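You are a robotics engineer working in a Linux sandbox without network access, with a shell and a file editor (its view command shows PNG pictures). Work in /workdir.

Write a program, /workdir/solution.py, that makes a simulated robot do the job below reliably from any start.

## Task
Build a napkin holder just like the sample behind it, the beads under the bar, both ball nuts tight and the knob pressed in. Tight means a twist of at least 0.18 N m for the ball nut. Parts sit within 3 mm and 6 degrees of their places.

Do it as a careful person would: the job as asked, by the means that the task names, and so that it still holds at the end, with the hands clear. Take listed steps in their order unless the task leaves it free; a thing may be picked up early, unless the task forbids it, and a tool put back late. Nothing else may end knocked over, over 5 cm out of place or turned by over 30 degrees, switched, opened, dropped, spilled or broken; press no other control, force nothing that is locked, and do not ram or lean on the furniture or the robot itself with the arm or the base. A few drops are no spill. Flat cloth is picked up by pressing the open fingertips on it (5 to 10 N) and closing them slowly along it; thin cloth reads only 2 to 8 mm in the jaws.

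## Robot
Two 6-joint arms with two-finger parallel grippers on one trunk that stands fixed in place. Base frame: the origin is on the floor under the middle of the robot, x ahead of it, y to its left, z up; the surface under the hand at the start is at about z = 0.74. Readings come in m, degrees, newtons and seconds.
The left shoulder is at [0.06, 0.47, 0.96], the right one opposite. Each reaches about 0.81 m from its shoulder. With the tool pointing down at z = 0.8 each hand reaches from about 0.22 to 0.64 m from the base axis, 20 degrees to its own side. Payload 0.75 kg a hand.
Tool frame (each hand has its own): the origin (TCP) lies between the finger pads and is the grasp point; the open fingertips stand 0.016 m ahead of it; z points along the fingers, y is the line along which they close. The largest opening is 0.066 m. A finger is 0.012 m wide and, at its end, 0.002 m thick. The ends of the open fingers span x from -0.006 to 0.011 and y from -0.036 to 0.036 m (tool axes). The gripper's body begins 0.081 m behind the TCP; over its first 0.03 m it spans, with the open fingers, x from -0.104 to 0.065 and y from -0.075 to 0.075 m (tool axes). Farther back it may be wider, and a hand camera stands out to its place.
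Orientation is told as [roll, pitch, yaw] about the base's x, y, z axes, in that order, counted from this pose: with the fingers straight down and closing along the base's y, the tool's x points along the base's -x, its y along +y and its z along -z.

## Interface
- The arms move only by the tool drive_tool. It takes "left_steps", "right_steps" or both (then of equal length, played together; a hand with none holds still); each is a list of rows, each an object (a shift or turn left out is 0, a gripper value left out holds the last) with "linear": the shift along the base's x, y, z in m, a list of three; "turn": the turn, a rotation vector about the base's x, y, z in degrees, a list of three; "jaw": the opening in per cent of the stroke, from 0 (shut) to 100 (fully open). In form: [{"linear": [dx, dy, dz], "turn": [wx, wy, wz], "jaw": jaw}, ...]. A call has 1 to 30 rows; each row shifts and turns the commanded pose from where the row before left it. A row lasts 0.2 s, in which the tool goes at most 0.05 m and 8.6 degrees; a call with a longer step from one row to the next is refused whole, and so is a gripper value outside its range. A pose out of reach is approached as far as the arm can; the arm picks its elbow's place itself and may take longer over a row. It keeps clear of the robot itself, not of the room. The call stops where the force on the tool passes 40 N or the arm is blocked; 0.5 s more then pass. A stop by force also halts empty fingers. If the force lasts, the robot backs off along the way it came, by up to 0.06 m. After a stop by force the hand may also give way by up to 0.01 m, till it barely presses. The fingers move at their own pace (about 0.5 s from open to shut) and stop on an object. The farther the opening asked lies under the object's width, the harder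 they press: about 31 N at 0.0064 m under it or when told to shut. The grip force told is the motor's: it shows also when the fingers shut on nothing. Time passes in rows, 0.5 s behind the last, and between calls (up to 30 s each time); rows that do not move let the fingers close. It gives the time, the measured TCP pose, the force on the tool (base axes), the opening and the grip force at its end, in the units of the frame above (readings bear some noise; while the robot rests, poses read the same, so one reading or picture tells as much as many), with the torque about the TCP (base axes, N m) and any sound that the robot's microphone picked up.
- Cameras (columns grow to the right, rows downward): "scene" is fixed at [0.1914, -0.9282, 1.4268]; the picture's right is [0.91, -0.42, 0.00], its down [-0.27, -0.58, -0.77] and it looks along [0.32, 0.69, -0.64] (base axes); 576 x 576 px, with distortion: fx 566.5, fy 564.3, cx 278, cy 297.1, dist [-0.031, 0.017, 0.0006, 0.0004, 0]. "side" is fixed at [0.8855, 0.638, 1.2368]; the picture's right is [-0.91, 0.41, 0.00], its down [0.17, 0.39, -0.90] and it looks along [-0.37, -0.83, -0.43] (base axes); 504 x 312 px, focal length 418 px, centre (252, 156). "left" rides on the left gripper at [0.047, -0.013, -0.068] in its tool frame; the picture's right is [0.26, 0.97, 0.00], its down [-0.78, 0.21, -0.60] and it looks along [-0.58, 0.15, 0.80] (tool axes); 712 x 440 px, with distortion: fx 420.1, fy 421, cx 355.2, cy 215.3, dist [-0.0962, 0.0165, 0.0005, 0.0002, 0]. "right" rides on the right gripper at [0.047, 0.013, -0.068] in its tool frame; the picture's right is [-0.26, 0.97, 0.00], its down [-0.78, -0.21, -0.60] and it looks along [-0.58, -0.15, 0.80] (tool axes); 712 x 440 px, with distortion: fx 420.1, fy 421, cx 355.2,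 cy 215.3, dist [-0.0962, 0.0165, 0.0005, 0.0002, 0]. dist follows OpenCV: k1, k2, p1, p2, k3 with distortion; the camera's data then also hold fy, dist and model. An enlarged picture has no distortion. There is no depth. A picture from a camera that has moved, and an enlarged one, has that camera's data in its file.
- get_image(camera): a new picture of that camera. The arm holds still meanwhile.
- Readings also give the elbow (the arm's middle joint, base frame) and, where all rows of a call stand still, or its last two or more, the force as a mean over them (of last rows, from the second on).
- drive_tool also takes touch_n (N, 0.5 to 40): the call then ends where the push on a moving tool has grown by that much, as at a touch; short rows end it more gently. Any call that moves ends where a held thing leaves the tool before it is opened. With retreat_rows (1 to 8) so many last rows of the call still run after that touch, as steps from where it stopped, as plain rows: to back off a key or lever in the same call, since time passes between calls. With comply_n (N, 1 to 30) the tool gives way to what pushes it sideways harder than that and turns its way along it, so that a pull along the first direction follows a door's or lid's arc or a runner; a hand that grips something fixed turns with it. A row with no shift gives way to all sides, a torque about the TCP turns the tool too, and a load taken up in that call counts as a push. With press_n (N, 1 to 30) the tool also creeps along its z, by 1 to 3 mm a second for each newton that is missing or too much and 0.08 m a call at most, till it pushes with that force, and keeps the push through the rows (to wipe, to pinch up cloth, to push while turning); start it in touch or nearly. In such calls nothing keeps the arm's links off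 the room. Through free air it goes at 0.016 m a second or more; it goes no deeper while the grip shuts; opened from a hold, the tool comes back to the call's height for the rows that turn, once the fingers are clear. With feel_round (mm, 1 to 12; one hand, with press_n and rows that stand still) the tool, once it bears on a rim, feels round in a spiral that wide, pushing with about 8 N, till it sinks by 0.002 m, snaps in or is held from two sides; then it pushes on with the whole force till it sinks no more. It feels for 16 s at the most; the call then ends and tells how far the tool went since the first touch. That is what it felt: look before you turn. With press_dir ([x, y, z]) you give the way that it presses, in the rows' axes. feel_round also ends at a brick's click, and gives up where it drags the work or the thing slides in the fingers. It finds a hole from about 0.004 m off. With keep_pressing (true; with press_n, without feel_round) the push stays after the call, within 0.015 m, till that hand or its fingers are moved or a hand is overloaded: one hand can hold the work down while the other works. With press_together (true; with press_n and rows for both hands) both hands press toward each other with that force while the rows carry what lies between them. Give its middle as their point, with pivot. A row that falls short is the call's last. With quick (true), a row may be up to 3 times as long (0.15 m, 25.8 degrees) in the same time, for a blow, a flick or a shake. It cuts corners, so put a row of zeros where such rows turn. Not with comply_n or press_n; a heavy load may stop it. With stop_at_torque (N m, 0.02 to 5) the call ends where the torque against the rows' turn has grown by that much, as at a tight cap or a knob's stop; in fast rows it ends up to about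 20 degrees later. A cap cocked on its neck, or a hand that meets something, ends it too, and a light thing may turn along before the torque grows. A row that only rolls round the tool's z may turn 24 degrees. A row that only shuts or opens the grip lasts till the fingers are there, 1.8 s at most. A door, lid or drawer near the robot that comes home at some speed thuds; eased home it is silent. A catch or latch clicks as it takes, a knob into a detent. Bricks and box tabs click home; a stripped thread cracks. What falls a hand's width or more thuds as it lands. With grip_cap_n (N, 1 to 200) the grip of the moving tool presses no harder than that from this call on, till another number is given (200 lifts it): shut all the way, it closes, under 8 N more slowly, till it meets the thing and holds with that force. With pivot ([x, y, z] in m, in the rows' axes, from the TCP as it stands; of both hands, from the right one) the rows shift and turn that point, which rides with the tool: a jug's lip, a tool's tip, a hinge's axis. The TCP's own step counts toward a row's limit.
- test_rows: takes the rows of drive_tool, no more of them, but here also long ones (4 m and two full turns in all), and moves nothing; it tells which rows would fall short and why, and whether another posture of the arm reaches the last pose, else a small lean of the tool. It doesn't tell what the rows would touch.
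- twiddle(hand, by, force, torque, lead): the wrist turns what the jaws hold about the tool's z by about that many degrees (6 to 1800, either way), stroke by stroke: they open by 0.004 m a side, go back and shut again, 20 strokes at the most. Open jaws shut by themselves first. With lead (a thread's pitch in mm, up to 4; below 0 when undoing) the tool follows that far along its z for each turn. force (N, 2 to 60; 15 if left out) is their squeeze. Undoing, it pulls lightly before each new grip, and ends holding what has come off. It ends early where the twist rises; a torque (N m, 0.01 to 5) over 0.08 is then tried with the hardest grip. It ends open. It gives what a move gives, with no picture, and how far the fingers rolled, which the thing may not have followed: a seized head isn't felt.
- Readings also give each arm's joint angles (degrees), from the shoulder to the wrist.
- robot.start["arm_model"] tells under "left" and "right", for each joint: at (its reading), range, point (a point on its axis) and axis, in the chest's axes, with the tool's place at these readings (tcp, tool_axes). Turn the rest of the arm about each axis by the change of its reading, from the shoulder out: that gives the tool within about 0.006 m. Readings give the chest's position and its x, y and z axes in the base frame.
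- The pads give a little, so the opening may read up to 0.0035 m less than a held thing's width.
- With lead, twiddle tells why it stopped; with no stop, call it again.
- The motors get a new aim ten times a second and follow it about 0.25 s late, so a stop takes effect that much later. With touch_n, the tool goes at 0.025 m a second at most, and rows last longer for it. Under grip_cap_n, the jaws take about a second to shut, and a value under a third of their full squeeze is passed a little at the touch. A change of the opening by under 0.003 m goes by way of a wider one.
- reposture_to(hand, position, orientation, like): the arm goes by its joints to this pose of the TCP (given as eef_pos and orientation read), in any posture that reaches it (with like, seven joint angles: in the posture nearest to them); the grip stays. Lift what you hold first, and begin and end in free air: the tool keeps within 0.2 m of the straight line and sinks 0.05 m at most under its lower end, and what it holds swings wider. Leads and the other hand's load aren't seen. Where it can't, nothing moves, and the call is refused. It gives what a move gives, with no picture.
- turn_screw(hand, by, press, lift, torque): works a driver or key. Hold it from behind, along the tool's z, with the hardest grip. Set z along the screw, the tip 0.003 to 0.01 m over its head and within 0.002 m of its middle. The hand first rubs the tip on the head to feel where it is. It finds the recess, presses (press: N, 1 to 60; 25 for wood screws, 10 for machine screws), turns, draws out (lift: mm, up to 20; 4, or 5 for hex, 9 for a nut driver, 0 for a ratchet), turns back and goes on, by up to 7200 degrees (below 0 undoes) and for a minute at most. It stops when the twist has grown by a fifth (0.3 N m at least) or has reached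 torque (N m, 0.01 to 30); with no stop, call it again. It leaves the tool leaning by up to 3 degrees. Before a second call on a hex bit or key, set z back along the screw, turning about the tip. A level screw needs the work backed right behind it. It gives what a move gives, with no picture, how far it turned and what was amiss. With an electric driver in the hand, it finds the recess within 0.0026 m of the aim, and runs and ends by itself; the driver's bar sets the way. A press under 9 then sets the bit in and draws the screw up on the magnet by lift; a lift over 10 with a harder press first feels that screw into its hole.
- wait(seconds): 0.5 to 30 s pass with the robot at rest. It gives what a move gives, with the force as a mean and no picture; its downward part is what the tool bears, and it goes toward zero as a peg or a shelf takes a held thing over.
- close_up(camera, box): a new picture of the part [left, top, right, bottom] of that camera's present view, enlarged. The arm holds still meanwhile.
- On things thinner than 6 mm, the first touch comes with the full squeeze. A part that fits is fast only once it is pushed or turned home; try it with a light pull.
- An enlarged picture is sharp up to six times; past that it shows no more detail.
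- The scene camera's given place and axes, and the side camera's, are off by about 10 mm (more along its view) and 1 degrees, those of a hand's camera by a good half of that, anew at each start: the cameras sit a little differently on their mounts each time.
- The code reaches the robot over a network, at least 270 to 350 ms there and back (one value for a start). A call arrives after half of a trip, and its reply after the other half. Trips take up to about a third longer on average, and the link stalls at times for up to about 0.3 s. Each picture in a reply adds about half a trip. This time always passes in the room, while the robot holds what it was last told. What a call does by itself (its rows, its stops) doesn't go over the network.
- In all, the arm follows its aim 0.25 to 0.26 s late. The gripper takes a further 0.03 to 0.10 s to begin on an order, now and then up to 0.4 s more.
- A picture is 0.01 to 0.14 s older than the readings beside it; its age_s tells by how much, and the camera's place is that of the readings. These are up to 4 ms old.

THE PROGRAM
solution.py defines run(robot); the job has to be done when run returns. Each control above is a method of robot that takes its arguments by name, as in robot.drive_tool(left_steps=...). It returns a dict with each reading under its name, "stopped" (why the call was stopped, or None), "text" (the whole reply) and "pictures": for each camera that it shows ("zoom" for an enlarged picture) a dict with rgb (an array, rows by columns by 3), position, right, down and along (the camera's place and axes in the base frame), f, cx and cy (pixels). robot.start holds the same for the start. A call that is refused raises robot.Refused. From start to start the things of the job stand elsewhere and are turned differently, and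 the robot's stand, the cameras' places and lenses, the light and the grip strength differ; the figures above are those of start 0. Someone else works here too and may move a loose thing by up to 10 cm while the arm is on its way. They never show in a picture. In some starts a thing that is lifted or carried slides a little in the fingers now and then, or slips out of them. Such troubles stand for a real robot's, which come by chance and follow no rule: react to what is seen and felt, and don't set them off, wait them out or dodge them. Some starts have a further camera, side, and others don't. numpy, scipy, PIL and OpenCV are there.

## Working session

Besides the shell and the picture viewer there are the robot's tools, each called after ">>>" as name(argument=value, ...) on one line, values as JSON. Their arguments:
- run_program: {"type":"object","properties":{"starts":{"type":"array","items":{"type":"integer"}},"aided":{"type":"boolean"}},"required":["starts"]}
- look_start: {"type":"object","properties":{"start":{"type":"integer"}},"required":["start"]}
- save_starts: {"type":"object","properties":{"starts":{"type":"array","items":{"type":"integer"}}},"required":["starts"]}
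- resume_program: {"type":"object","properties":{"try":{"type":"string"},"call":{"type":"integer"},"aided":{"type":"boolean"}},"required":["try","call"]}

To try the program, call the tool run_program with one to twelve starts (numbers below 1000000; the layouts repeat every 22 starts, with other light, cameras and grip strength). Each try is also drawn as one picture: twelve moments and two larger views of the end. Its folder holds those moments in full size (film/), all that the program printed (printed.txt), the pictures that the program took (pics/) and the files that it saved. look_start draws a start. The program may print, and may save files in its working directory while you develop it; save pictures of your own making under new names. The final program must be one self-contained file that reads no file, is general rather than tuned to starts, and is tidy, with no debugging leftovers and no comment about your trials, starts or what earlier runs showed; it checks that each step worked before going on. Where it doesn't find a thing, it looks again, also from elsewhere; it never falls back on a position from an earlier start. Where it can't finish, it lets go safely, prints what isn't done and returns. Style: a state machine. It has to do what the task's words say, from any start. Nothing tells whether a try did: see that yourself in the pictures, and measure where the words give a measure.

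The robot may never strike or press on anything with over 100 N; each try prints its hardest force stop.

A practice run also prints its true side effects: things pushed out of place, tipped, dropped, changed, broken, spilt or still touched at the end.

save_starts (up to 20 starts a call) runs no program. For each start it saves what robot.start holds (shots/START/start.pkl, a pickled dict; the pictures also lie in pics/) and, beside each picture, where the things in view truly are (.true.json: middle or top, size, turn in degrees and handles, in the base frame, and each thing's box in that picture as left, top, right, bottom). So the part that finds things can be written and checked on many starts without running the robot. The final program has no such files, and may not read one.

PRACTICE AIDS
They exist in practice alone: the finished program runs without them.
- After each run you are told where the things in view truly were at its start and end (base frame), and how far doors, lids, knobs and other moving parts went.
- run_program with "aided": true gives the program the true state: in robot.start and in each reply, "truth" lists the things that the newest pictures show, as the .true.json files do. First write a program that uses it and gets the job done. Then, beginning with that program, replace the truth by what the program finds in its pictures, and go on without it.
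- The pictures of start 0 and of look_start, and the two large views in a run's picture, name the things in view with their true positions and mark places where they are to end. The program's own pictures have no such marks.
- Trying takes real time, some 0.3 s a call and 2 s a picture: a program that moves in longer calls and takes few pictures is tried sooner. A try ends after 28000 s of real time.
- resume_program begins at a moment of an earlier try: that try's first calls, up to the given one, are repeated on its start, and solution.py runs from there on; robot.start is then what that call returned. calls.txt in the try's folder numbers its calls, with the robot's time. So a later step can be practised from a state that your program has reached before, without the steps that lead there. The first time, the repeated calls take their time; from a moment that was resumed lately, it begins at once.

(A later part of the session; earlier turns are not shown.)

```bash
cd /workdir; cat src/e_arm.py src/g_world.py
```

```text
# ---------------------------------------------------------------- arms

DEAD_BAND = vec(0.27, 0.65, 0.6, 0.1, 0.2, 0.3) * DEG       # how far a joint's command must lead before it follows
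RUN_UP = vec(0.9, 1.9, 2.0, 0.5, 0.9, 1.6) * DEG           # a swing of the command that surely crosses that band
GIVE = vec(0, 0.13, 0.2, 0.7, 0.6, 0) * DEG                # how far a joint sags for each N m
EASY_LOW = vec(-100, -60, 32, -115, 15, -167) * DEG
EASY_HIGH = vec(100, 63, 150, 115, 118, 167) * DEG
STROKE = 0.066
BEAM = vec(0.183, 0.864)                                    # the front and the top of the beam that carries the shoulders
HAND_BALLS = mm((4, -41, -9, 13), (4, 41, -9, 13), (-41, 0, -149, 45), (28, 0, -115, 23))


def clear_of_beam(T):
    """How far the hand is from the robot's beam, at a pose or a stack of them."""
    centres = T[..., ::2, :3] @ HAND_BALLS[:, :3].T + T[..., ::2, 3:]
    return (np.linalg.norm(np.maximum(centres - BEAM[:, None], 0), axis=-2) - HAND_BALLS[:, 3]).min(-1)


class Trouble(Exception):
    """Something is not as it should be; the job has to get its bearings again."""


class Arm:
    """One arm with its gripper and camera. Poses are true ones; joint angles are as the motors read them."""

    def __init__(self, robot, belief, hand):
        self.robot, self.belief, self.hand = robot, belief, hand
        start = robot.start
        self.kinematics = Kinematics(start["arm_model"][hand], start["chest position"])
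        self.shoulder = self.kinematics.shoulder
        self.told_mount = inv(tool_reading(start, hand)) @ camera_pose(start["pictures"][hand])
        self.names = [hand + " offsets", hand + " stand", hand + " mount"]
        belief.reset(self.names[0], np.zeros(6), vec(1.2, 0.7, 0.7, 2.5, 2.5, 2.5) * DEG)
        belief.reset(self.names[1], np.zeros(6), np.r_[0.008, 0.005, 0.003, vec(0.4, 0.4, 0.01) * DEG])
        belief.reset(self.names[2], np.zeros(6), np.r_[0.005, 0.005, 0.007, vec(0.5, 0.5, 0.5) * DEG])
        self.held = None
        self.read(start)
        self.aim = self.q - self.sag(self.q)
        self.planned = self.q
        self.axis = -UP      # the commanded direction of the fingers

    # what the readings mean

    def read(self, reply):
        told = self.kinematics.from_reading(reply[self.hand + "_joint angles"])
        self.q = self.agreed(told, tool_reading(reply, self.hand), 0.4)
        self.width = reply[self.hand + "_gripper_width"]
        self.squeeze = reply[self.hand + "_finger_force"]
        self.force = np.array(reply[self.hand + "_force"], float)
        self.moment = np.array(reply[self.hand + "_moment"], float)

    def agreed(self, q, told_pose, share):
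        """Joint angles between q and those of a told pose of the tool."""
        J = self.kinematics.jacobian(q) * vec(1, 1, 1, 0.25, 0.25, 0.25)[:, None]
        miss = difference(told_pose, self.kinematics.forward(q)) * vec(1, 1, 1, 0.25, 0.25, 0.25)
        return q + share * np.linalg.solve(J.T @ J + 1e-4 * np.eye(6), J.T @ miss)

    def sag(self, q):
        T, points, axes = self.kinematics.chain(q)
        torque = np.zeros(6)
        for centre, mass, last in (((points[1] + points[2]) / 2, 0.8, 2), ((points[2] + points[3]) / 2, 0.9, 3),
                                   (0.6 * points[3] + 0.4 * T[:3, 3], 0.9, 6)):
            arm = centre - points[:last]
            torque[:last] += 9.8 * mass * (arm[:, 0] * axes[:last, 1] - arm[:, 1] * axes[:last, 0])
        return GIVE * torque

    def stand(self, error):
        R = rot(error[3:])
        return pose(self.shoulder + error[:3] - R @ self.shoulder, R)

    def tool_at(self, q):
        return self.stand(self.belief[self.names[1]]) @ self.kinematics.forward(q + self.belief[self.names[0]])

    def camera_function(self, q):
        return lambda offsets, stand, mount: (self.stand(stand) @ self.kinematics.forward(q + offsets)
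                                              @ nudged(self.told_mount, mount))

    @property
    def T(self):
        return self.tool_at(self.q)

    @property
    def mount(self):
        return nudged(self.told_mount, self.belief[self.names[2]])

    def solve(self, T):
        """The joint readings that put the tool at T, a pose or a stack of them."""
        return self.kinematics.inverse(inv(self.stand(self.belief[self.names[1]])) @ T) - self.belief[self.names[0]]

    def joints_for(self, T, slack=0.0):
        """The joint readings for a pose, or None if it is out of easy reach."""
        q = self.solve(T)
        return q if (q > EASY_LOW - slack).all() and (q < EASY_HIGH + slack).all() and clear_of_beam(T) > 0.003 else None

    def strain(self, T, slack=0.0):
        """How awkward each pose of a stack is; infinite where it is out of easy reach by more than the slack."""
        q = self.solve(T)
        room = np.nan_to_num(np.minimum(q - EASY_LOW, EASY_HIGH - q), nan=-1.0)
        room = np.concatenate([room, 15 * (clear_of_beam(T)[..., None] - 0.012)], -1)
        cost = (np.maximum(1 - room / (18 * DEG), 0) ** 2).sum(-1) + np.nan_to_num(0.2 * q[..., 3] ** 2 + 0.03 * q[..., 5] ** 2)
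        return np.where((room > -slack).all(-1), cost + 5 * (room < 0).any(-1), np.inf)

    def outlook(self, T, points):
        """For each pose of a stack, the share of the points that the camera has in view over the fingers."""
        cameras = T @ self.mount
        seen = (points - cameras[:, None, :3, 3]) @ cameras[:, :3, :3]
        x, y = (seen[..., i] / np.maximum(seen[..., 2], 1e-3) for i in (0, 1))
        return ((np.abs(x) < 0.8) & (y > -0.5) & (y < -0.2)).mean(1)

    # motion

    def play(self, rows, jaw=None, rest=0, **options):
        """Drive these rows, then stand still for rest rows; a held part that is gone is struck from the world."""
        rows = rows + [{} for _ in range(rest if rows else max(rest, 1))]
        if jaw is not None:
            rows[0] = {**rows[0], "jaw": float(np.clip(jaw / STROKE * 100, 0, 100))}
        for first in range(0, len(rows), 30):
            reply = self.robot.drive_tool(**{self.hand + "_steps": rows[first:first + 30]}, **options)
            self.read(reply)
            if "out of reach" in reply["text"]:
                reply = {**reply, "stopped": reply["stopped"] or f"the {self.hand} hand cannot get there"}
            log_reply(self, reply)  #dbg
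            if reply["stopped"]:
                self.lose_aim()
                break
        part = self.held
        if part and self.width < 0.002:
            part.lose()
            raise Trouble(f"the {part.kind.name} slipped out of the fingers")
        return reply

    def send(self, steps, jaw=None, rest=0, **options):
        """Nudge the commanded pose by these steps, a row or more for each."""
        rows, command = [], self.kinematics.forward(self.aim)
        for step in steps:
            pieces = math.ceil(max(norm(step[:3]) / 0.049, norm(step[3:]) / (8.5 * DEG), 1e-6))
            rows += [{"linear": (step[:3] / pieces).tolist(), "turn": (step[3:] / pieces / DEG).tolist()}] * pieces
            command, self.axis = nudged(command, step), rot(step[3:]) @ self.axis
        aim = self.kinematics.inverse(command)
        self.aim = self.aim if np.isnan(aim).any() else aim
        return self.play(rows, jaw, rest, **options)

    def lose_aim(self):
        """After the robot has changed its command by itself, tell it from how hard the tool is pushed."""
        self.planned = self.q
        self.aim = self.q - self.sag(self.q) - GIVE * 1.4 * (self.kinematics.jacobian(self.q)[:3].T @ self.force)
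        self.axis = self.kinematics.forward(self.aim)[:3, 2]

    def roll(self, angle, rate, **options):
        """Turn the last joint alone by the angle, at most by rate in each row."""
        count = max(math.ceil(abs(angle) / rate), 1)
        self.aim, self.planned = (q + vec(0, 0, 0, 0, 0, angle) for q in (self.aim, self.planned))
        return self.play([{"turn": (self.axis * angle / count / DEG).tolist()}] * count, **options)

    def bear(self, force, **options):
        """Move the command so that the tool, if it is blocked, presses down the harder by that force, and not sideways."""
        change = GIVE * (self.kinematics.jacobian(self.q)[:3].T @ (-UP * force))
        commands = [self.kinematics.forward(self.aim + change * share) for share in np.linspace(0, 1, 2 + int(abs(force) / 8))]
        return self.send([difference(b, a) for a, b in zip(commands, commands[1:])], **options)

    def relax(self, depth):
        """Have the command lead by the arm's sag alone, so that the tool will creep no farther than that depth."""
        goal = shifted(self.kinematics.forward(self.q - self.sag(self.q)), -UP * depth)
        self.planned = self.q
        return self.send([difference(goal, self.kinematics.forward(self.aim))])

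    def drive(self, path, jaw=None, rest=0, run_up=None, **options):
        """Follow a joint path through free air, the command leading by the joints' sag and friction.

        With run_up, each joint comes to its last angle from the side that those signs give."""
        q = self.planned
        lag = np.clip(self.aim - q + self.sag(q), -DEAD_BAND, DEAD_BAND)
        aims = [self.aim]
        for target in path:
            lag = np.clip(lag + 12 * np.where(np.abs(target - q) > 0.02 * DEG, target - q, 0), -DEAD_BAND, DEAD_BAND)
            q = target
            aims.append(q - self.sag(q) + lag)
        if run_up is not None:
            lag = run_up * DEAD_BAND
            aims[-1:] = [q - self.sag(q) + lag - run_up * RUN_UP * share for share in (1, 1, 0.6, 0.25, 0)]
        commands = [self.kinematics.forward(aim) for aim in aims]
        reply = self.send([difference(b, a) for a, b in zip(commands, commands[1:])], jaw, rest, **options)
        if reply["stopped"]:
            raise Trouble(reply["stopped"])
        self.planned, self.aim = self.q, self.q - self.sag(self.q) + lag

    def slide(self, shifts, jaw=None, rest=0, turn=np.zeros(3), **options):
        """Shift the command, a row for each shift; the first row also makes the turn."""
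        true = self.kinematics.jacobian(self.q + self.belief[self.names[0]])
        told = self.kinematics.jacobian(self.q)
        rates = rot(self.belief[self.names[1]][3:]) @ (true @ np.linalg.inv(told))[:3, :3]
        steps = [np.r_[np.linalg.solve(rates, shift), 0, 0, 0] for shift in shifts]
        steps[0][3:] = turn
        planned = self.kinematics.inverse(nudged(self.kinematics.forward(self.planned), sum(steps)))
        self.planned = self.planned if np.isnan(planned).any() else planned
        return self.send(steps, jaw, rest, **options)

    def straight(self, start, end, step=0.02):
        """The joint path of a straight move, or None where it leaves the arm's reach."""
        d = difference(end, start)
        n = math.ceil(max(norm(d[:3]) / step, norm(d[3:]) / (7 * DEG), 1e-6))
        path = [self.joints_for(nudged(start, d * (i + 1) / n), 4 * DEG) for i in range(n)]
        return None if any(q is None for q in path) else path

    def swing(self, start, end, step=0.04):
        """The joint path of a move by the joints, eased at its end."""
        samples = [self.kinematics.forward(start + (end - start) * s) for s in np.linspace(0, 1, 7)]
        rates = np.array([difference(a, b) for a, b in zip(samples, samples[1:])]) * 6
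        n = math.ceil(max(np.linalg.norm(rates[:, :3], axis=1).max() / step,
                          np.linalg.norm(rates[:, 3:], axis=1).max() / (7.6 * DEG), np.abs(end - start).max() / (12 * DEG), 1e-6))
        shares = np.r_[np.arange(1, n) / n, 1 - 0.3 / n, 1] if n > 1 else [1.0]
        return [start + (end - start) * s for s in shares]

    def sides(self, q, direction):
        """The way in which each joint turns as the tool goes on in that direction."""
        rates = np.linalg.solve(self.kinematics.jacobian(q), np.r_[direction, 0, 0, 0])
        return np.where(rates > -0.3, 1.0, -1.0)

    def settle(self, T, point, within, span=0.0):
        """Bring a point of the tool so near over where the pose T has it, ready to go down; span weighs the tool's turn.

        The joints stick and slip, so the tool comes in afresh, always from the same side, until it happens to stop right."""
        place = apply(T, point)
        side = unit(np.cross(UP, place - self.shoulder))
        for attempt in range(8):
            miss, turn = place - apply(self.T, point), difference(T, self.T)[3:]
            if norm(np.r_[miss[:2], 0.15 * miss[2], span * turn * vec(0.3, 0.3, 1)]) < within * (1 + 0.08 * attempt):
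                break
            share, turn = (1.0, 0.75, 0.55)[min(attempt, 2)], turn * (norm(turn) > 0.3 * DEG)
            miss = place - apply(nudged(self.T, np.r_[0, 0, 0, turn]), point)
            shifts = [0.018 * UP, miss * share - 0.007 * side, np.zeros(3), 0.007 * side - 0.006 * UP] + [-0.004 * UP] * 3
            stop = self.slide(shifts, rest=1, turn=turn * share)["stopped"]
            if stop or self.force[2] > 14:
                raise Trouble(stop or f"the {self.hand} hand ran into something")
            self.planned = self.q
        log("  settle", attempt, miss * 1e3, difference(T, self.T)[3:] / DEG)  #dbg


# ---------------------------------------------------------------- what stands on the table

AREA = vec(0.12, -0.86, TABLE_Z), vec(1.12, 0.62, TRAY_Z)


class Fixture:
    """A thing that stands flat on the table; its place is part of the belief. Its origin is the middle of its top."""

    def __init__(self, name, belief, members, level, tint, loose):
        self.name, self.belief, self.members, self.level, self.tint, self.loose = name, belief, members, level, tint, loose

    @property
    def found(self):
        return self.name in self.belief.slots

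    @property
    def T(self):
        return level_pose(self.belief[self.name], self.level)

    @property
    def corners(self):
        return apply(self.T, self.members[0][0].solids[0][[1, 3, 7, 5]])


class Part:
    """A part that lies loose, sits in a seat, or is held; unseen, it has no pose."""

    def __init__(self, kind):
        self.kind, self.members = kind, [(kind.shape, SAME)]
        self.local, self.seat, self.arm = None, None, None
        self.grasp, self.failed = None, []      # how it is held, and the arms and grasps with which something went wrong
        self.last_seen, self.shoves = None, 0

    def lose(self):
        self.last_seen = self.T[:3, 3]
        self.move(None)

    def move(self, T, seat=None, arm=None):
        if self.seat:
            self.seat.part, self.seat.done = None, False
            self.seat.fast &= seat is self.seat
        if self.arm:
            self.arm.held = None
        self.seat, self.arm = seat, arm
        self.local = inv(seat.fixture.T) @ T if seat else inv(arm.T) @ T if arm else T
        if seat:
            seat.part = self
        if arm:
            arm.held = self

    @property
    def T(self):
        return self.seat.fixture.T @ self.local if self.seat else self.arm.T @ self.local if self.arm else self.local

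    @property
    def done(self):
        return bool(self.seat and self.seat.done)


def nearest_rest(kind, T):
    """The way of lying that is nearest to the pose, and the direction in the part that would then point up."""
    options = [(rest, up) for rest in kind.rests for up in kind.alike[:, :3, :3] @ rest[2, :3]]
    return max(options, key=lambda option: option[1] @ T[2, :3])


class Relief:
    """The height of things over the table, in mm on a grid of 1 mm."""

    def __init__(self, things, ground=None):
        size = np.round((AREA[1] - AREA[0])[:2] / MM).astype(int)
        self.heights = {0: ground.heights[0].copy() if ground else np.zeros(size, np.uint8)}
        for thing in things:
            for shape, M in thing.members:
                self.add(shape, thing.T @ M)

    def add(self, shape, T):
        grid = self.heights[0]
        for corners, planes in zip(shape.solids, shape.planes()):
            cells = (apply(T, corners) - AREA[0])[:, :2] / MM
            low, high = np.clip([np.floor(cells.min(0)), np.ceil(cells.max(0))], 0, grid.shape).astype(int)
            x, y = (AREA[0][i] + (np.arange(low[i], high[i]) + 0.5) * MM - T[i, 3] for i in (0, 1))
            top, bottom = np.full((len(x), len(y)), 1.0), np.full((len(x), len(y)), -1.0)
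            for (nx, ny, nz), offset in zip(planes[:, :3] @ T[:3, :3].T, planes[:, 3]):
                z = -(nx * x[:, None] + ny * y[None, :] + offset) / (nz if abs(nz) > 1e-6 else 1e-6)
                top, bottom = (top, np.maximum(bottom, z)) if nz < -1e-6 else (np.minimum(top, z), bottom)
            height = np.where(top > bottom, np.clip(np.round((top + T[2, 3] - TABLE_Z) / MM), 0, 255), 0)
            window = grid[low[0]:high[0], low[1]:high[1]]
            np.maximum(window, height.astype(np.uint8), out=window)

    def grown(self, margin):
        if margin not in self.heights:
            step = min(margin, 2 - margin % 2)
            kernel = cv2.getStructuringElement(cv2.MORPH_RECT if margin % 8 in (1, 6) else cv2.MORPH_ELLIPSE, (2 * step + 1,) * 2)
            self.heights[margin] = cv2.dilate(self.grown(margin - step), kernel)
        return self.heights[margin]

    def cells(self, points):
        size = self.heights[0].shape
        x, y = (np.clip(((points[..., i] - AREA[0][i]) * 1000).astype(np.int32), 0, size[i] - 1) for i in (0, 1))
        return x * size[1] + y

    def top(self, points, margin=0):
        """The highest level within margin mm of each point."""
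        return TABLE_Z + self.grown(margin).take(self.cells(points)) * MM

    def rooms(self, points, *margins):
        """For each margin, how far the lowest of each set of points is above what stands within so many mm of it."""
        cells, heights = self.cells(points), ((points[..., 2] - TABLE_Z) / MM).astype(np.float32)
        return [(heights - self.grown(margin).take(cells)).min(-1) * MM for margin in margins]

    def lay(self, kind, T):
        """The pose in which a part comes to rest if lowered from T; a long one may lean on an edge."""
        rest, up = nearest_rest(kind, T)
        level = pose(T[:3, 3], turn_between(T[:3, :3] @ up, UP) @ T[:3, :3])
        if kind.length < 0.08:
            ring = np.array([T[:3, 3] + 5 * MM * heading(a) for a in range(7)])
            return shifted(level, UP * (np.median(self.top(ring)) + rest[2, 3] - T[2, 3]))
        steps = [np.linspace(a + 0.0005, b - 0.0005, math.ceil((b - a) / 0.003)) for a, b in zip(kind.low, kind.high)]
        steps[np.abs(up).argmax()] = [0.0]
        sole, laid = np.array(list(itertools.product(*steps))) - up * rest[2, 3], level
        for _ in range(2):
            points = apply(laid, sole)
            plane = linprog((0, 0, 1), -np.c_[points[:, :2] - points[:, :2].mean(0), np.ones(len(points))], -self.top(points),
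                            bounds=[(-1, 1), (-1, 1), (0, 2)]).x
            normal = unit(vec(-plane[0], -plane[1], 1))
            laid = pose((T[0, 3], T[1, 3], plane[2] + rest[2, 3] * normal[2]), turn_between(UP, normal) @ level[:3, :3])
        return laid


class World:
    """The fixtures, the parts and their seats."""

    def __init__(self, belief):
        self.base = Fixture("base", belief, BASE_MEMBERS, BASE_Z, WALNUT, vec(0.4 * MM, 0.4 * MM, 0.2 * DEG))
        still = vec(0.1 * MM, 0.1 * MM, 0.03 * DEG)
        self.rack = Fixture("rack", belief, RACK_MEMBERS, TRAY_Z, GREY_GREEN, still)
        self.tray = Fixture("tray", belief, TRAY_MEMBERS, TRAY_Z, GREY_GREEN, still)
        self.sample = Fixture("sample", belief, SAMPLE_MEMBERS, PLINTH_Z, TEAL, still)
        self.fixtures = [self.base, self.rack, self.tray, self.sample]
        self.stores = rack_seats()
        for seat in self.stores:
            seat.fixture = self.rack
        self.stages, self.parts, self.outline = [], [], None

    def lay_out(self, spindle_kinds):
        self.stages = holder_seats(spindle_kinds)
        for seat in self.seats:
            seat.fixture = self.base
        self.parts = [Part(seat.kind) for seat in self.seats]
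        self.outline = ConvexHull(np.vstack([fixture.corners for fixture in self.fixtures])[:, :2]).equations

    @property
    def seats(self):
        return [seat for stage in self.stages for seat in stage]

    @property
    def stage(self):
        """The seats that are to be filled next."""
        return next(([seat for seat in stage if not seat.done] for stage in self.stages if not all(seat.done for seat in stage)), [])

    @property
    def missing(self):
        """The parts for those seats whose places are not known."""
        return [part for part in self.parts if part.local is None and any(seat.kind is part.kind for seat in self.stage)]

    def dressed(self, fixture):
        """The shapes of a fixture with the parts that sit in it; the rack's are all taken to be there until parts are known."""
        seats = [seat for seat in self.stores + self.seats if seat.fixture is fixture and (seat.part or not self.parts)]
        return fixture.members + [(seat.kind.shape, seat.local) for seat in seats]

    def things(self, *without):
        """All that stands on the table at a known place."""
        known = [fixture for fixture in self.fixtures if fixture.found]
        known += [part for part in self.parts if part.local is not None and not part.arm]
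        return [thing for thing in known if thing not in without]

    def screens(self, view, T, size, *without):
        """The shapes that may hide, from the view, some of what is within size of T."""
        eye = view.T[:3, 3]
        sight, distance = unit(T[:3, 3] - eye), norm(T[:3, 3] - eye)
        found = []
        for thing in self.things(*without) + [part for part in self.parts if part.arm and part not in without]:
            for shape, M in thing.members:
                M = thing.T @ M
                offset = M[:3, 3] - eye
                if norm(np.cross(offset, sight)) < shape.radius() + size * min(1.0, (offset @ sight + shape.radius()) / distance):
                    found.append((shape, M, 0.0015 if isinstance(thing, Part) else -0.001))
        return found

    def off_base(self, points):
        """How far points lie outside the base's outline."""
        return (np.abs(apply(inv(self.base.T), points))[..., :2] - mm(100, 80)).max(-1)

    def beyond(self, points):
        """How far points lie outside the outline of the fixtures, within which there surely is table."""
        return (points[..., :2] @ self.outline[:, :2].T + self.outline[:, 2]).max(-1)
```

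```bash
cd /workdir; cat src/h_finding.py src/i_eyes.py; cat exp/n3.py | head -60; cat exp/empty.py
```

```text
# ---------------------------------------------------------------- finding things in pictures

JITTER = [mm(0, 0, 0), mm(4, 0, 0), mm(-4, 0, 0), mm(0, 4, 0), mm(0, -4, 0)]


def around(point, distance):
    """The corners of the square of table that reaches that far from the point."""
    return vec(point[0] - distance, point[1] - distance, TABLE_Z), vec(point[0] + distance, point[1] + distance, TRAY_Z)


def tiles(view, pixels):
    """Boxes, each a third of the view across, that between them cover these pixels."""
    size = vec(view.width, view.height) // 3
    last = vec(view.width, view.height) - size
    pixels = pixels[view.shows(pixels)]
    corners = np.array(list(itertools.product(*(np.linspace(0, end, 33).round() for end in last))))
    low, high = corners + 10 * (corners > 0), corners + size - 10 * (corners < last)
    inside = ((pixels > low[:, None]) & (pixels < high[:, None])).all(2)
    left, weight, boxes = inside.any(0), 1 / inside.sum(0).clip(1) ** 2, []
    while left.any():
        best = (inside[:, left] @ weight[left]).argmax()
        left &= ~inside[best]
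        boxes.append([int(edge) for edge in (*corners[best], *(corners[best] + size))])
    return boxes


def share(view, tint, size):
    """For each pixel, how much of the square of that many pixels around it has the tint."""
    return cv2.blur(view.tinted(tint).astype(np.float32), (size, size))


def within(view, pixels):
    """What the view shows inside the outline of these pixels."""
    mask = np.zeros(view.blind.shape, np.uint8)
    if len(pixels) > 2:
        cv2.fillConvexPoly(mask, cv2.convexHull(np.round(pixels).astype(np.int32)), 1)
    return cv2.erode(mask, np.ones((3, 3), np.uint8)) > view.blind


def spot_fixture(views, fixture, members, corners, taken):
    """The best fit of a fixture between two corners that lies on none of the fixtures taken, or None."""
    coarse = overhead(views, corners[0] - mm(150, 150, 0), corners[1] + mm(150, 150, 0), 0.003)
    if fixture.tint is TEAL:
        gate = share(coarse, TEAL, 25) > 0.02
    else:
        gate = share(coarse, fixture.tint, 35) > 0.35
    for other in taken:
        gate &= ~coarse.covered(other.members[0][0].solids, other.T)
    poses = [pose((0, 0, fixture.level), R) for R in turns(4, 180)]
    fits = []
    for _, pixel, index in sweep(coarse, members, poses, gate, 5):
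        T = pose(coarse.on_level(pixel, fixture.level)[0], poses[index][:3, :3])
        if all(norm((T - fit.T)[:2, 3]) > 0.02 for fit in fits):
            fine = overhead(views, *around(T[:3, 3], 0.23), 0.0015)
            both = [locate(fine, members, T @ pose(R=R), spread((0.005, 0.005, 0.004), (0.7, 0.7, 2))) for R in HALF_TURNS[:2]]
            fits.append(max(both, key=lambda fit: fit.merit))
            if fits[-1].support > 0.8:
                break
    return max((fit for fit in fits if fit.support > 0.6 and fit.count > 100), key=lambda fit: fit.merit, default=None)


def match_part(view, world, part, T, doubt, wide=True):
    """Fit a part near T; the fit's worth joins how well its edges and its colour agree."""
    fit = locate(view, part.members, T, doubt, world.screens(view, T, part.kind.length / 2 + 0.01, part), wide)
    inside = within(view, fit.pixels)
    colour = view.tinted(part.kind.tint)[inside].sum() / (inside.sum() + 1)
    fit.worth = fit.support * min(1.0, 0.4 + colour) * min(1.0, 0.5 + fit.count / 50) - 0.008 * fit.cost
    return fit


def identify(view, world, relief, part, pixel, turned):
    """The best fit of a loose part whose middle is seen near the pixel, turned about as the pose turned tells."""
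    kind, guesses, fits = part.kind, [], []
    for level, shift in itertools.product((TABLE_Z, TRAY_Z), JITTER):
        T = relief.lay(kind, pose(view.on_level(pixel, level + turned[2, 3])[0] + shift, turned[:3, :3]))
        T = pose(view.on_level(pixel, T[2, 3])[0], T[:3, :3])
        if all(abs(T[2, 3] - other[2, 3]) > 0.003 or norm(difference(T, other)[3:]) > 5 * DEG for other in guesses):
            guesses.append(T)
    for T in guesses:
        tilt = 0.3 if np.abs(T[2, :3]).max() > 0.9999 else 4
        fit = match_part(view, world, part, T, spread((0.003, 0.003, 0.001), (tilt, tilt, 2 if kind.length > 0.05 else 8)),
                         kind.length > 0.1)
        rest = min((abs(relief.lay(kind, shifted(fit.T, shift / 2))[2, 3] - fit.T[2, 3]) for shift in JITTER))
        fit.worth -= min(0.3, 20 * max(rest - 0.003, 0))
        fits.append(fit)
    return max(fits, key=lambda fit: fit.worth)


def spot_part(view, world, part, rests, most, zone):
    """The fits of a loose part in an overhead view, the best first: away from all known parts, and where zone is true."""
    kind = part.kind
    solids = [(thing, apply(thing.T @ M, corners)) for thing in world.things(part) for shape, M in thing.members
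              for corners in shape.solids]
    known = view.covered([c for thing, c in solids if isinstance(thing, Part) or c[:, 2].max() > TABLE_Z + 0.035], SAME)
    free = view.tinted(kind.tint) & (cv2.dilate(known.astype(np.uint8), np.ones((5, 5), np.uint8)) == 0)
    gate = cv2.dilate((cv2.blur(free.astype(np.float32), (5, 5)) > 0.6).astype(np.uint8), np.ones((11, 11), np.uint8)) > known
    v, u = np.mgrid[4:view.height:8, 4:view.width:8]
    gate &= np.kron(zone(view.on_level(np.c_[u.ravel(), v.ravel()], TABLE_Z + 0.01)).reshape(u.shape), np.ones((8, 8), bool))
    poses = kind.resting(rests)
    places = sweep(view, part.members, [shifted(T, UP * (TABLE_Z + 0.008)) for T in poses], gate, most)
    relief = Relief(world.things(part)) if places else None
    fits = [identify(view, world, relief, part, pixel, poses[index]) for _, pixel, index in places]
    for fit in fits:
        inside = within(view, fit.pixels)
        fit.worth -= known[inside].sum() / (inside.sum() + 1) / 2
    return sorted(fits, key=lambda fit: -fit.worth)


# ---------------------------------------------------------------- looking

WORK = vec(0.17, -0.78, TABLE_Z), vec(0.85, 0.5, TRAY_Z)     # where the arms can get at things
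SURE, LIKELY = 0.8, 0.5                                      # the worth of a fit beyond doubt, and of one worth a closer look


class Eyes:
    """Takes the pictures and keeps the belief and the world in step with them."""

    def __init__(self, robot, belief, world):
        self.robot, self.belief, self.world = robot, belief, world
        self.told_scene = camera_pose(robot.start["pictures"]["scene"])
        belief.reset("scene", np.zeros(6), np.r_[0.01, 0.01, 0.015, vec(1, 1, 1) * DEG])
        self.refuted = []

    def scene_camera(self, error):
        return nudged(self.told_scene, error)

    def scene_views(self, corners=None):
        """The scene camera's picture, followed by enlargements that cover the table between two corners."""
        views = [View(self.robot.get_image(camera="scene")["pictures"]["scene"])]
        self.align(views)
        if corners is not None:
            x, y = np.meshgrid(*(np.arange(corners[0][i], corners[1][i], 0.02) for i in (0, 1)))
            for box in tiles(views[0], views[0].project(np.c_[x.ravel(), y.ravel(), np.full(x.size, TRAY_Z)])):
                views.append(View(self.robot.close_up(camera="scene", box=box)["pictures"]["zoom"]))
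                views[-1].T = views[0].T @ inv(self.told_scene) @ views[-1].T
        return views

    def align(self, views):
        """Give the scene camera's views the pose that it is now believed to have."""
        change = self.scene_camera(self.belief["scene"]) @ inv(views[0].T)
        for view in views:
            view.T = change @ view.T

    def sighting(self, fixture, assumed, camera, names):
        """The pose at which the fixture appears to a camera that is assumed to stand at a given pose."""
        return (lambda *values: assumed @ inv(camera(*values[:-1])) @ level_pose(values[-1], fixture.level)), names + [fixture.name]

    def find_fixture(self, fixture, views, camera, names, corners=WORK):
        """Search the views for a fixture, whatever was known of its place; tells whether it was found."""
        taken = [other for other in self.world.fixtures if other is not fixture and other.found]
        fit = spot_fixture(views, fixture, self.world.dressed(fixture), corners, taken)
        if fit:
            self.belief.reset(fixture.name, vec(*fit.T[:2, 3], yaw_of(fit.T)), vec(0.05, 0.05, 0.2))
            seen, noise = fit.measurement()
            self.belief.update(*self.sighting(fixture, views[0].T, camera, names), seen, noise + spread(0.0005, 0.1))
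        return fit is not None

    def confirm(self, fixture, views):
        """Tells whether the scene camera's views show a fixture where it is believed to stand."""
        function, names = self.sighting(fixture, views[0].T, self.scene_camera, ["scene"])
        flat = overhead(views, *around(fixture.T[:3, 3], 0.23), 0.0015)
        fit = locate(flat, self.world.dressed(fixture), fixture.T, spread((0.004, 0.004, 0.003), (0.5, 0.5, 1.5)),
                     self.world.screens(flat, fixture.T, 0.2, fixture, *(part for part in self.world.parts if part.seat)))
        log("confirm", fixture.name, "%.2f/%d" % (fit.support, fit.count), difference(fit.T, fixture.T) * U6)  #dbg
        if fit.support < 0.55:
            return False
        self.belief.loosen(fixture.name, vec(0.001, 0.001, 0.5 * DEG))
        seen, noise = fit.measurement()
        return self.belief.update(function, names, seen, noise + spread(0.001, 0.2), 60) < 60

    def base_drawn(self, T, rod):
        """The base has been drawn to about T by a rod, and may have turned about that more or less than foreseen."""
        self.belief.reset("base", vec(*T[:2, 3], yaw_of(T)), vec(0.003, 0.003, 0.01))
        swivel = np.r_[np.cross(UP, -T[:3, :3] @ RODS[rod])[:2], 1] * 6 * DEG
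        self.belief.covariance[np.ix_(*[self.belief.slots["base"]] * 2)] += np.outer(swivel, swivel)

    def hand_view(self, arm, picture=None):
        picture = picture or self.robot.get_image(camera=arm.hand)["pictures"][arm.hand]
        arm.q = arm.agreed(arm.q, camera_pose(picture) @ inv(arm.told_mount), 0.5)
        view = View(picture)
        view.T = arm.mount
        view.blind = cv2.dilate(view.covered(finger_solids(arm.width), SAME).astype(np.uint8), np.ones((7, 7), np.uint8)) > 0
        view.T = arm.T @ arm.mount
        return view

    def learn_mount(self, arm, picture=None):
        """Tell from the outline of the fingers how the camera sits on the hand; tells whether they were made out."""
        view = View(picture or self.robot.get_image(camera=arm.hand)["pictures"][arm.hand])
        assumed = view.T = arm.mount
        fit = locate(view, [(finger_edges(arm.width), SAME)], SAME, spread(0.007, 0.6, assumed[:3, 3], SAME))
        log("mount", arm.hand, fit.support, fit.count)  #dbg
        if fit.support > 0.5:
            seen, noise = fit.measurement()
            self.belief.update(lambda error: assumed @ inv(nudged(arm.told_mount, error)), arm.names[2:], seen,
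                               noise + spread(0.0004, 0.25))
        return fit.support > 0.5

    def look(self, arm):
        """Take a picture with the hand's camera and learn from the fixtures in it; view.marks lists those made out."""
        view = self.hand_view(arm)
        camera = arm.camera_function(arm.q)
        report = []  #dbg
        for fixture in self.world.fixtures[:3]:
            self.belief.loosen(fixture.name, fixture.loose)
            function, names = self.sighting(fixture, view.T, camera, arm.names)
            T, doubt = self.belief.predict(function, names)
            fixed = [seat for seat in self.world.seats if seat.fixture is fixture and seat.done and seat.push and not seat.failures]
            members = fixture.members + [(seat.kind.shape, seat.local) for seat in fixed]
            screens = self.world.screens(view, T, 0.2, fixture, *(seat.part for seat in fixed))
            if len(contour(view, members, T, screens)[0]) < 70:
                continue
            floor = spread(0.0002, 0.04, view.T[:3, 3], T)
            doubt = doubt * 2 + floor * 4
            fit = locate(view, members, T, doubt, screens, np.trace(doubt[:3, :3]) > 0.003 ** 2)
            if fit.support < 0.7:
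                shifted_fit = locate(view, members, T, doubt + spread((0.012, 0.012, 1e-4), (0.01, 0.01, 5)), screens)
                if shifted_fit.support > max(fit.support + 0.12, 0.65) and shifted_fit.count > 100:
                    fit = shifted_fit
                    self.belief.loosen(fixture.name, vec(0.02, 0.02, 0.15))
                    report.append("shifted")  #dbg
            seen, noise = fit.measurement()
            surprise = -1  #dbg
            if fit.support > 0.55:
                surprise = self.belief.update(function, names, seen, noise + floor, 30)
                if surprise > 30 and fit.support > 0.7:
                    self.belief.loosen(fixture.name, vec(0.005, 0.005, 0.05))
                    surprise = self.belief.update(function, names, seen, noise + floor, 60)
                    report.append("loosened")  #dbg
                if surprise < 60:
                    view.marks.append(fixture)
                view.T = arm.T @ arm.mount
            report.append("%s %.2f/%d/%.0f" % (fixture.name, fit.support, fit.count, surprise))  #dbg
        log("look", arm.hand, *report)  #dbg
        note_view(self, arm, view)  #dbg
        return view

    def check_hold(self, view, arm):
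        """Measure how the held part sits in the fingers; tells whether it could be made out."""
        part = arm.held
        pad = apply(arm.T, TIP - mm(0, 0, 3))
        fits, fit = [], None
        for shift, turn, enough in ((0.001, 2.0, 0.8), (0.004, 9.0, 0.7), (0.012, 9.0, 0)):
            axes = np.kron(np.eye(2), arm.T[:3, :3])
            turns_by = 0.02 if part.kind is NUT else (0.7, turn * (0.4 if part.kind is KNOB else 1), 0.7)
            doubt = carried(axes @ spread((shift, 0.0004, shift), turns_by) @ axes.T, pad, part.T[:3, 3])
            fits.append(locate(view, part.members, part.T, doubt, (), shift > 0.002))
            fit = fits[-1] if fit is None or fits[-1].support > fit.support + 0.08 else fit
            if fit.support > enough:
                break
        log("hold", part.kind.name, [(round(f.support, 2), f.count) for f in fits], difference(inv(arm.T) @ fit.T, part.local) * U6)  #dbg
        if fit.support > 0.5:
            part.move(fit.T, arm=arm)
        note_part(part)  #dbg
        return fit.support > 0.5

    def inspect(self, view, seat, least=LIKELY):
        """Measure how high the part stands in a seat; tells whether it is there."""
        part = seat.part
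        T = pose(seat.T[:3, 3] + UP * (part.T - seat.T)[2, 3], part.T[:3, :3])
        tilt = 2.5 if part.kind.length > 0.06 else 1.0
        doubt = spread((0.0005, 0.0005, 0.003), (tilt, tilt, 0.7), T[:3, 3] - UP * part.kind.depth, T)
        fit = match_part(view, self.world, part, T, doubt)
        log("inspect", part.kind.name, "%.2f %.2f/%d" % (fit.worth, fit.support, fit.count), difference(fit.T, pose(seat.T[:3, 3], T[:3, :3])) * U6)  #dbg
        if fit.worth > least:
            part.move(fit.T, seat)
        note_part(part)  #dbg
        return fit.worth > least

    def follow_nut(self, arm, seat):
        """Find the nut that the hand works on, which also tells where its rod has got to; tells whether it is there."""
        view, nut = self.hand_view(arm), seat.part
        fit = locate(view, nut.members, nut.T, spread((0.004, 0.004, 0.003), 0.1))
        log("nut", "%.2f/%d" % (fit.support, fit.count), (fit.T - seat.T)[:3, 3] * 1e3, "in hand", apply(inv(arm.T), fit.T[:3, 3]) * 1e3)  #dbg
        note_view(self, arm, view)  #dbg
        if fit.support > 0.62:
            self.base_drawn(shifted(seat.fixture.T, (fit.T - seat.T)[:3, 3]), int(seat.local[0, 3] > 0))
            nut.move(fit.T, seat)
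        note_part(nut)  #dbg
        return fit.support > 0.62

    def search(self, view, part, zone):
        """The best fit of a loose part in an overhead view, among all the ways in which it can lie."""
        kind, best = part.kind, None
        for rests in (kind.rests[:1], kind.rests[1:]) if kind.length > 0.05 else (kind.rests,):
            if rests and (best is None or best.worth < SURE):
                best = max(spot_part(view, self.world, part, rests, 4, zone) + [best] * bool(best), key=lambda fit: fit.worth, default=None)
        return best

    def refind(self, view, part, reach):
        """Find a part in a hand's picture, within reach of where it was thought to be; tells whether it is there."""
        T, world = part.T, self.world
        fit = match_part(view, world, part, T, spread((0.002, 0.002, 0.0005), (0.7, 0.7, 1) if part.seat else (1.5, 1.5, 2)))
        log("refind", part.kind.name, "%.2f %.2f/%d" % (fit.worth, fit.support, fit.count), difference(fit.T, T) * U6)  #dbg
        seated = part.seat is not None and fit.worth > LIKELY
        if not seated and (fit.worth < SURE or part.kind.length > 0.1):
            flat = overhead([view], *around(T[:3, 3], reach + part.kind.length / 2 + 0.01), 0.001)
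            rough = self.search(flat, part, lambda points: np.linalg.norm((points - T[:3, 3])[:, :2], axis=1) < reach)
            if rough:
                turned = pose(UP * nearest_rest(part.kind, rough.T)[0][2, 3], rough.T[:3, :3])
                other = identify(view, world, Relief(world.things(part)), part, view.project(rough.T[:3, 3]), turned)
                log("  other", "%.2f %.2f %.2f/%d" % (rough.worth, other.worth, other.support, other.count), difference(other.T, T) * U6)  #dbg
                fit = other if other.worth > fit.worth + 0.02 else fit
        found = fit.worth > LIKELY and fit.count > 30
        if found:
            part.move(fit.T, part.seat if seated else None)
        note_part(part)  #dbg
        return found

    def find_parts(self, views, parts, margin, corners=WORK):
        """Make sure of these parts, and look for the missing ones in the rack and up to margin outside the fixtures' outline."""
        world = self.world
        flat = overhead(views, *corners, 0.001)
        for part in [part for part in parts if part.local is not None]:
            if match_part(flat, world, part, part.T, spread((0.003, 0.003, 0.001), (0.7, 0.7, 2))).worth < 0.8 * LIKELY:
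                log("gone", part.kind.name, part.T[:3, 3])  #dbg
                part.lose()
        self.find_stored(flat, parts)
        for part in sorted(parts, key=lambda part: -part.kind.length):
            def zone(points):
                allowed = world.beyond(points) < margin
                for kind, place in self.refuted:
                    allowed &= kind is not part.kind or np.linalg.norm((points - place)[:, :2], axis=1) > 0.015
                return allowed
            if part.local is None:
                fit = self.search(flat, part, zone)
                log("search", part.kind.name, fit and (round(fit.worth, 2), fit.T[:3, 3] * 1e3, fit.T[2, :3]))  #dbg
                if fit and fit.worth > (0.72 if part.kind.tint in (PALE, DARK) else LIKELY):
                    part.move(fit.T)

    def find_seated(self, view, parts, seats):
        """Look for missing parts in these seats."""
        for seat, part in itertools.product(seats, parts):
            if not seat.part and part.local is None and part.kind is seat.kind:
                part.move(seat.T, seat)
                if not self.inspect(view, seat, 0.62):
                    part.move(None)

    def find_stored(self, view, parts):
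        for seat in self.world.stores:
            kinds = SPINDLES if seat.kind in SPINDLES else [seat.kind]
            missing = [part for part in parts if part.local is None and part.kind in kinds]
            if missing and not seat.part:
                fits = {part.kind: match_part(view, self.world, part, seat.T, spread(0.001, 0.5), False) for part in missing}
                fit = next(iter(fits.values()))
                if fit.support > 0.62 and fit.count > 20:
                    light, _, yellow = np.median(view.hues()[within(view, fit.pixels)], 0)
                    wood = np.median(view.hues()[::5, ::5, 2][~view.blind[::5, ::5]])
                    kind = seat.kind if len(kinds) == 1 else SPINDLES[int(light + 3 * (yellow - wood) > -0.25)]
                    log("stored", kind.name, "%.2f %.2f" % (fit.support, light + 3 * (yellow - wood)))  #dbg
                    for part in [part for part in missing if part.kind is kind][:1]:
                        part.move(seat.T, seat)


_take_stock = Job.take_stock
def take_stock(job):
    w = job.world
    nuts = sorted(w.stages[6], key=lambda seat: norm((seat.T[:3, 3] - job.arms[1].shoulder)[:2]))
    w.stages = [nuts[:1]]
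    job.planner.pulls = lambda: []
    return _take_stock(job)
Job.take_stock = take_stock


def base_truth(job, arm):
    b = truth("base")
    return b and (b[0]["centre"][:2], b[0]["yaw"])


def tighten(job):
    seat, hands, arm = job.seat, job.hands, job.arm
    for level, press in ((0.15, 4), (0.19, 4), (0.23, 4), (0.23, 4), (0.27, 4), (0.31, 6), (0.36, 8)):
        hands.wind_back(arm, seat)
        log(base_truth(job, arm))
        hands.stroke(arm, 44 * DEG, 2 * DEG, level, press)
    hands.wind_back(arm, seat)
    log(base_truth(job, arm))
    r = job.robot.twiddle(hand=arm.hand, by=40, force=30, torque=0.25, lead=1.0)
    arm.read(r)
    log(said(r), arm.q[5] / DEG)
    job.eyes.follow_nut(arm, seat)
    log(base_truth(job, arm))
    return None
Job.tighten = tighten
PATIENCE = 2
```

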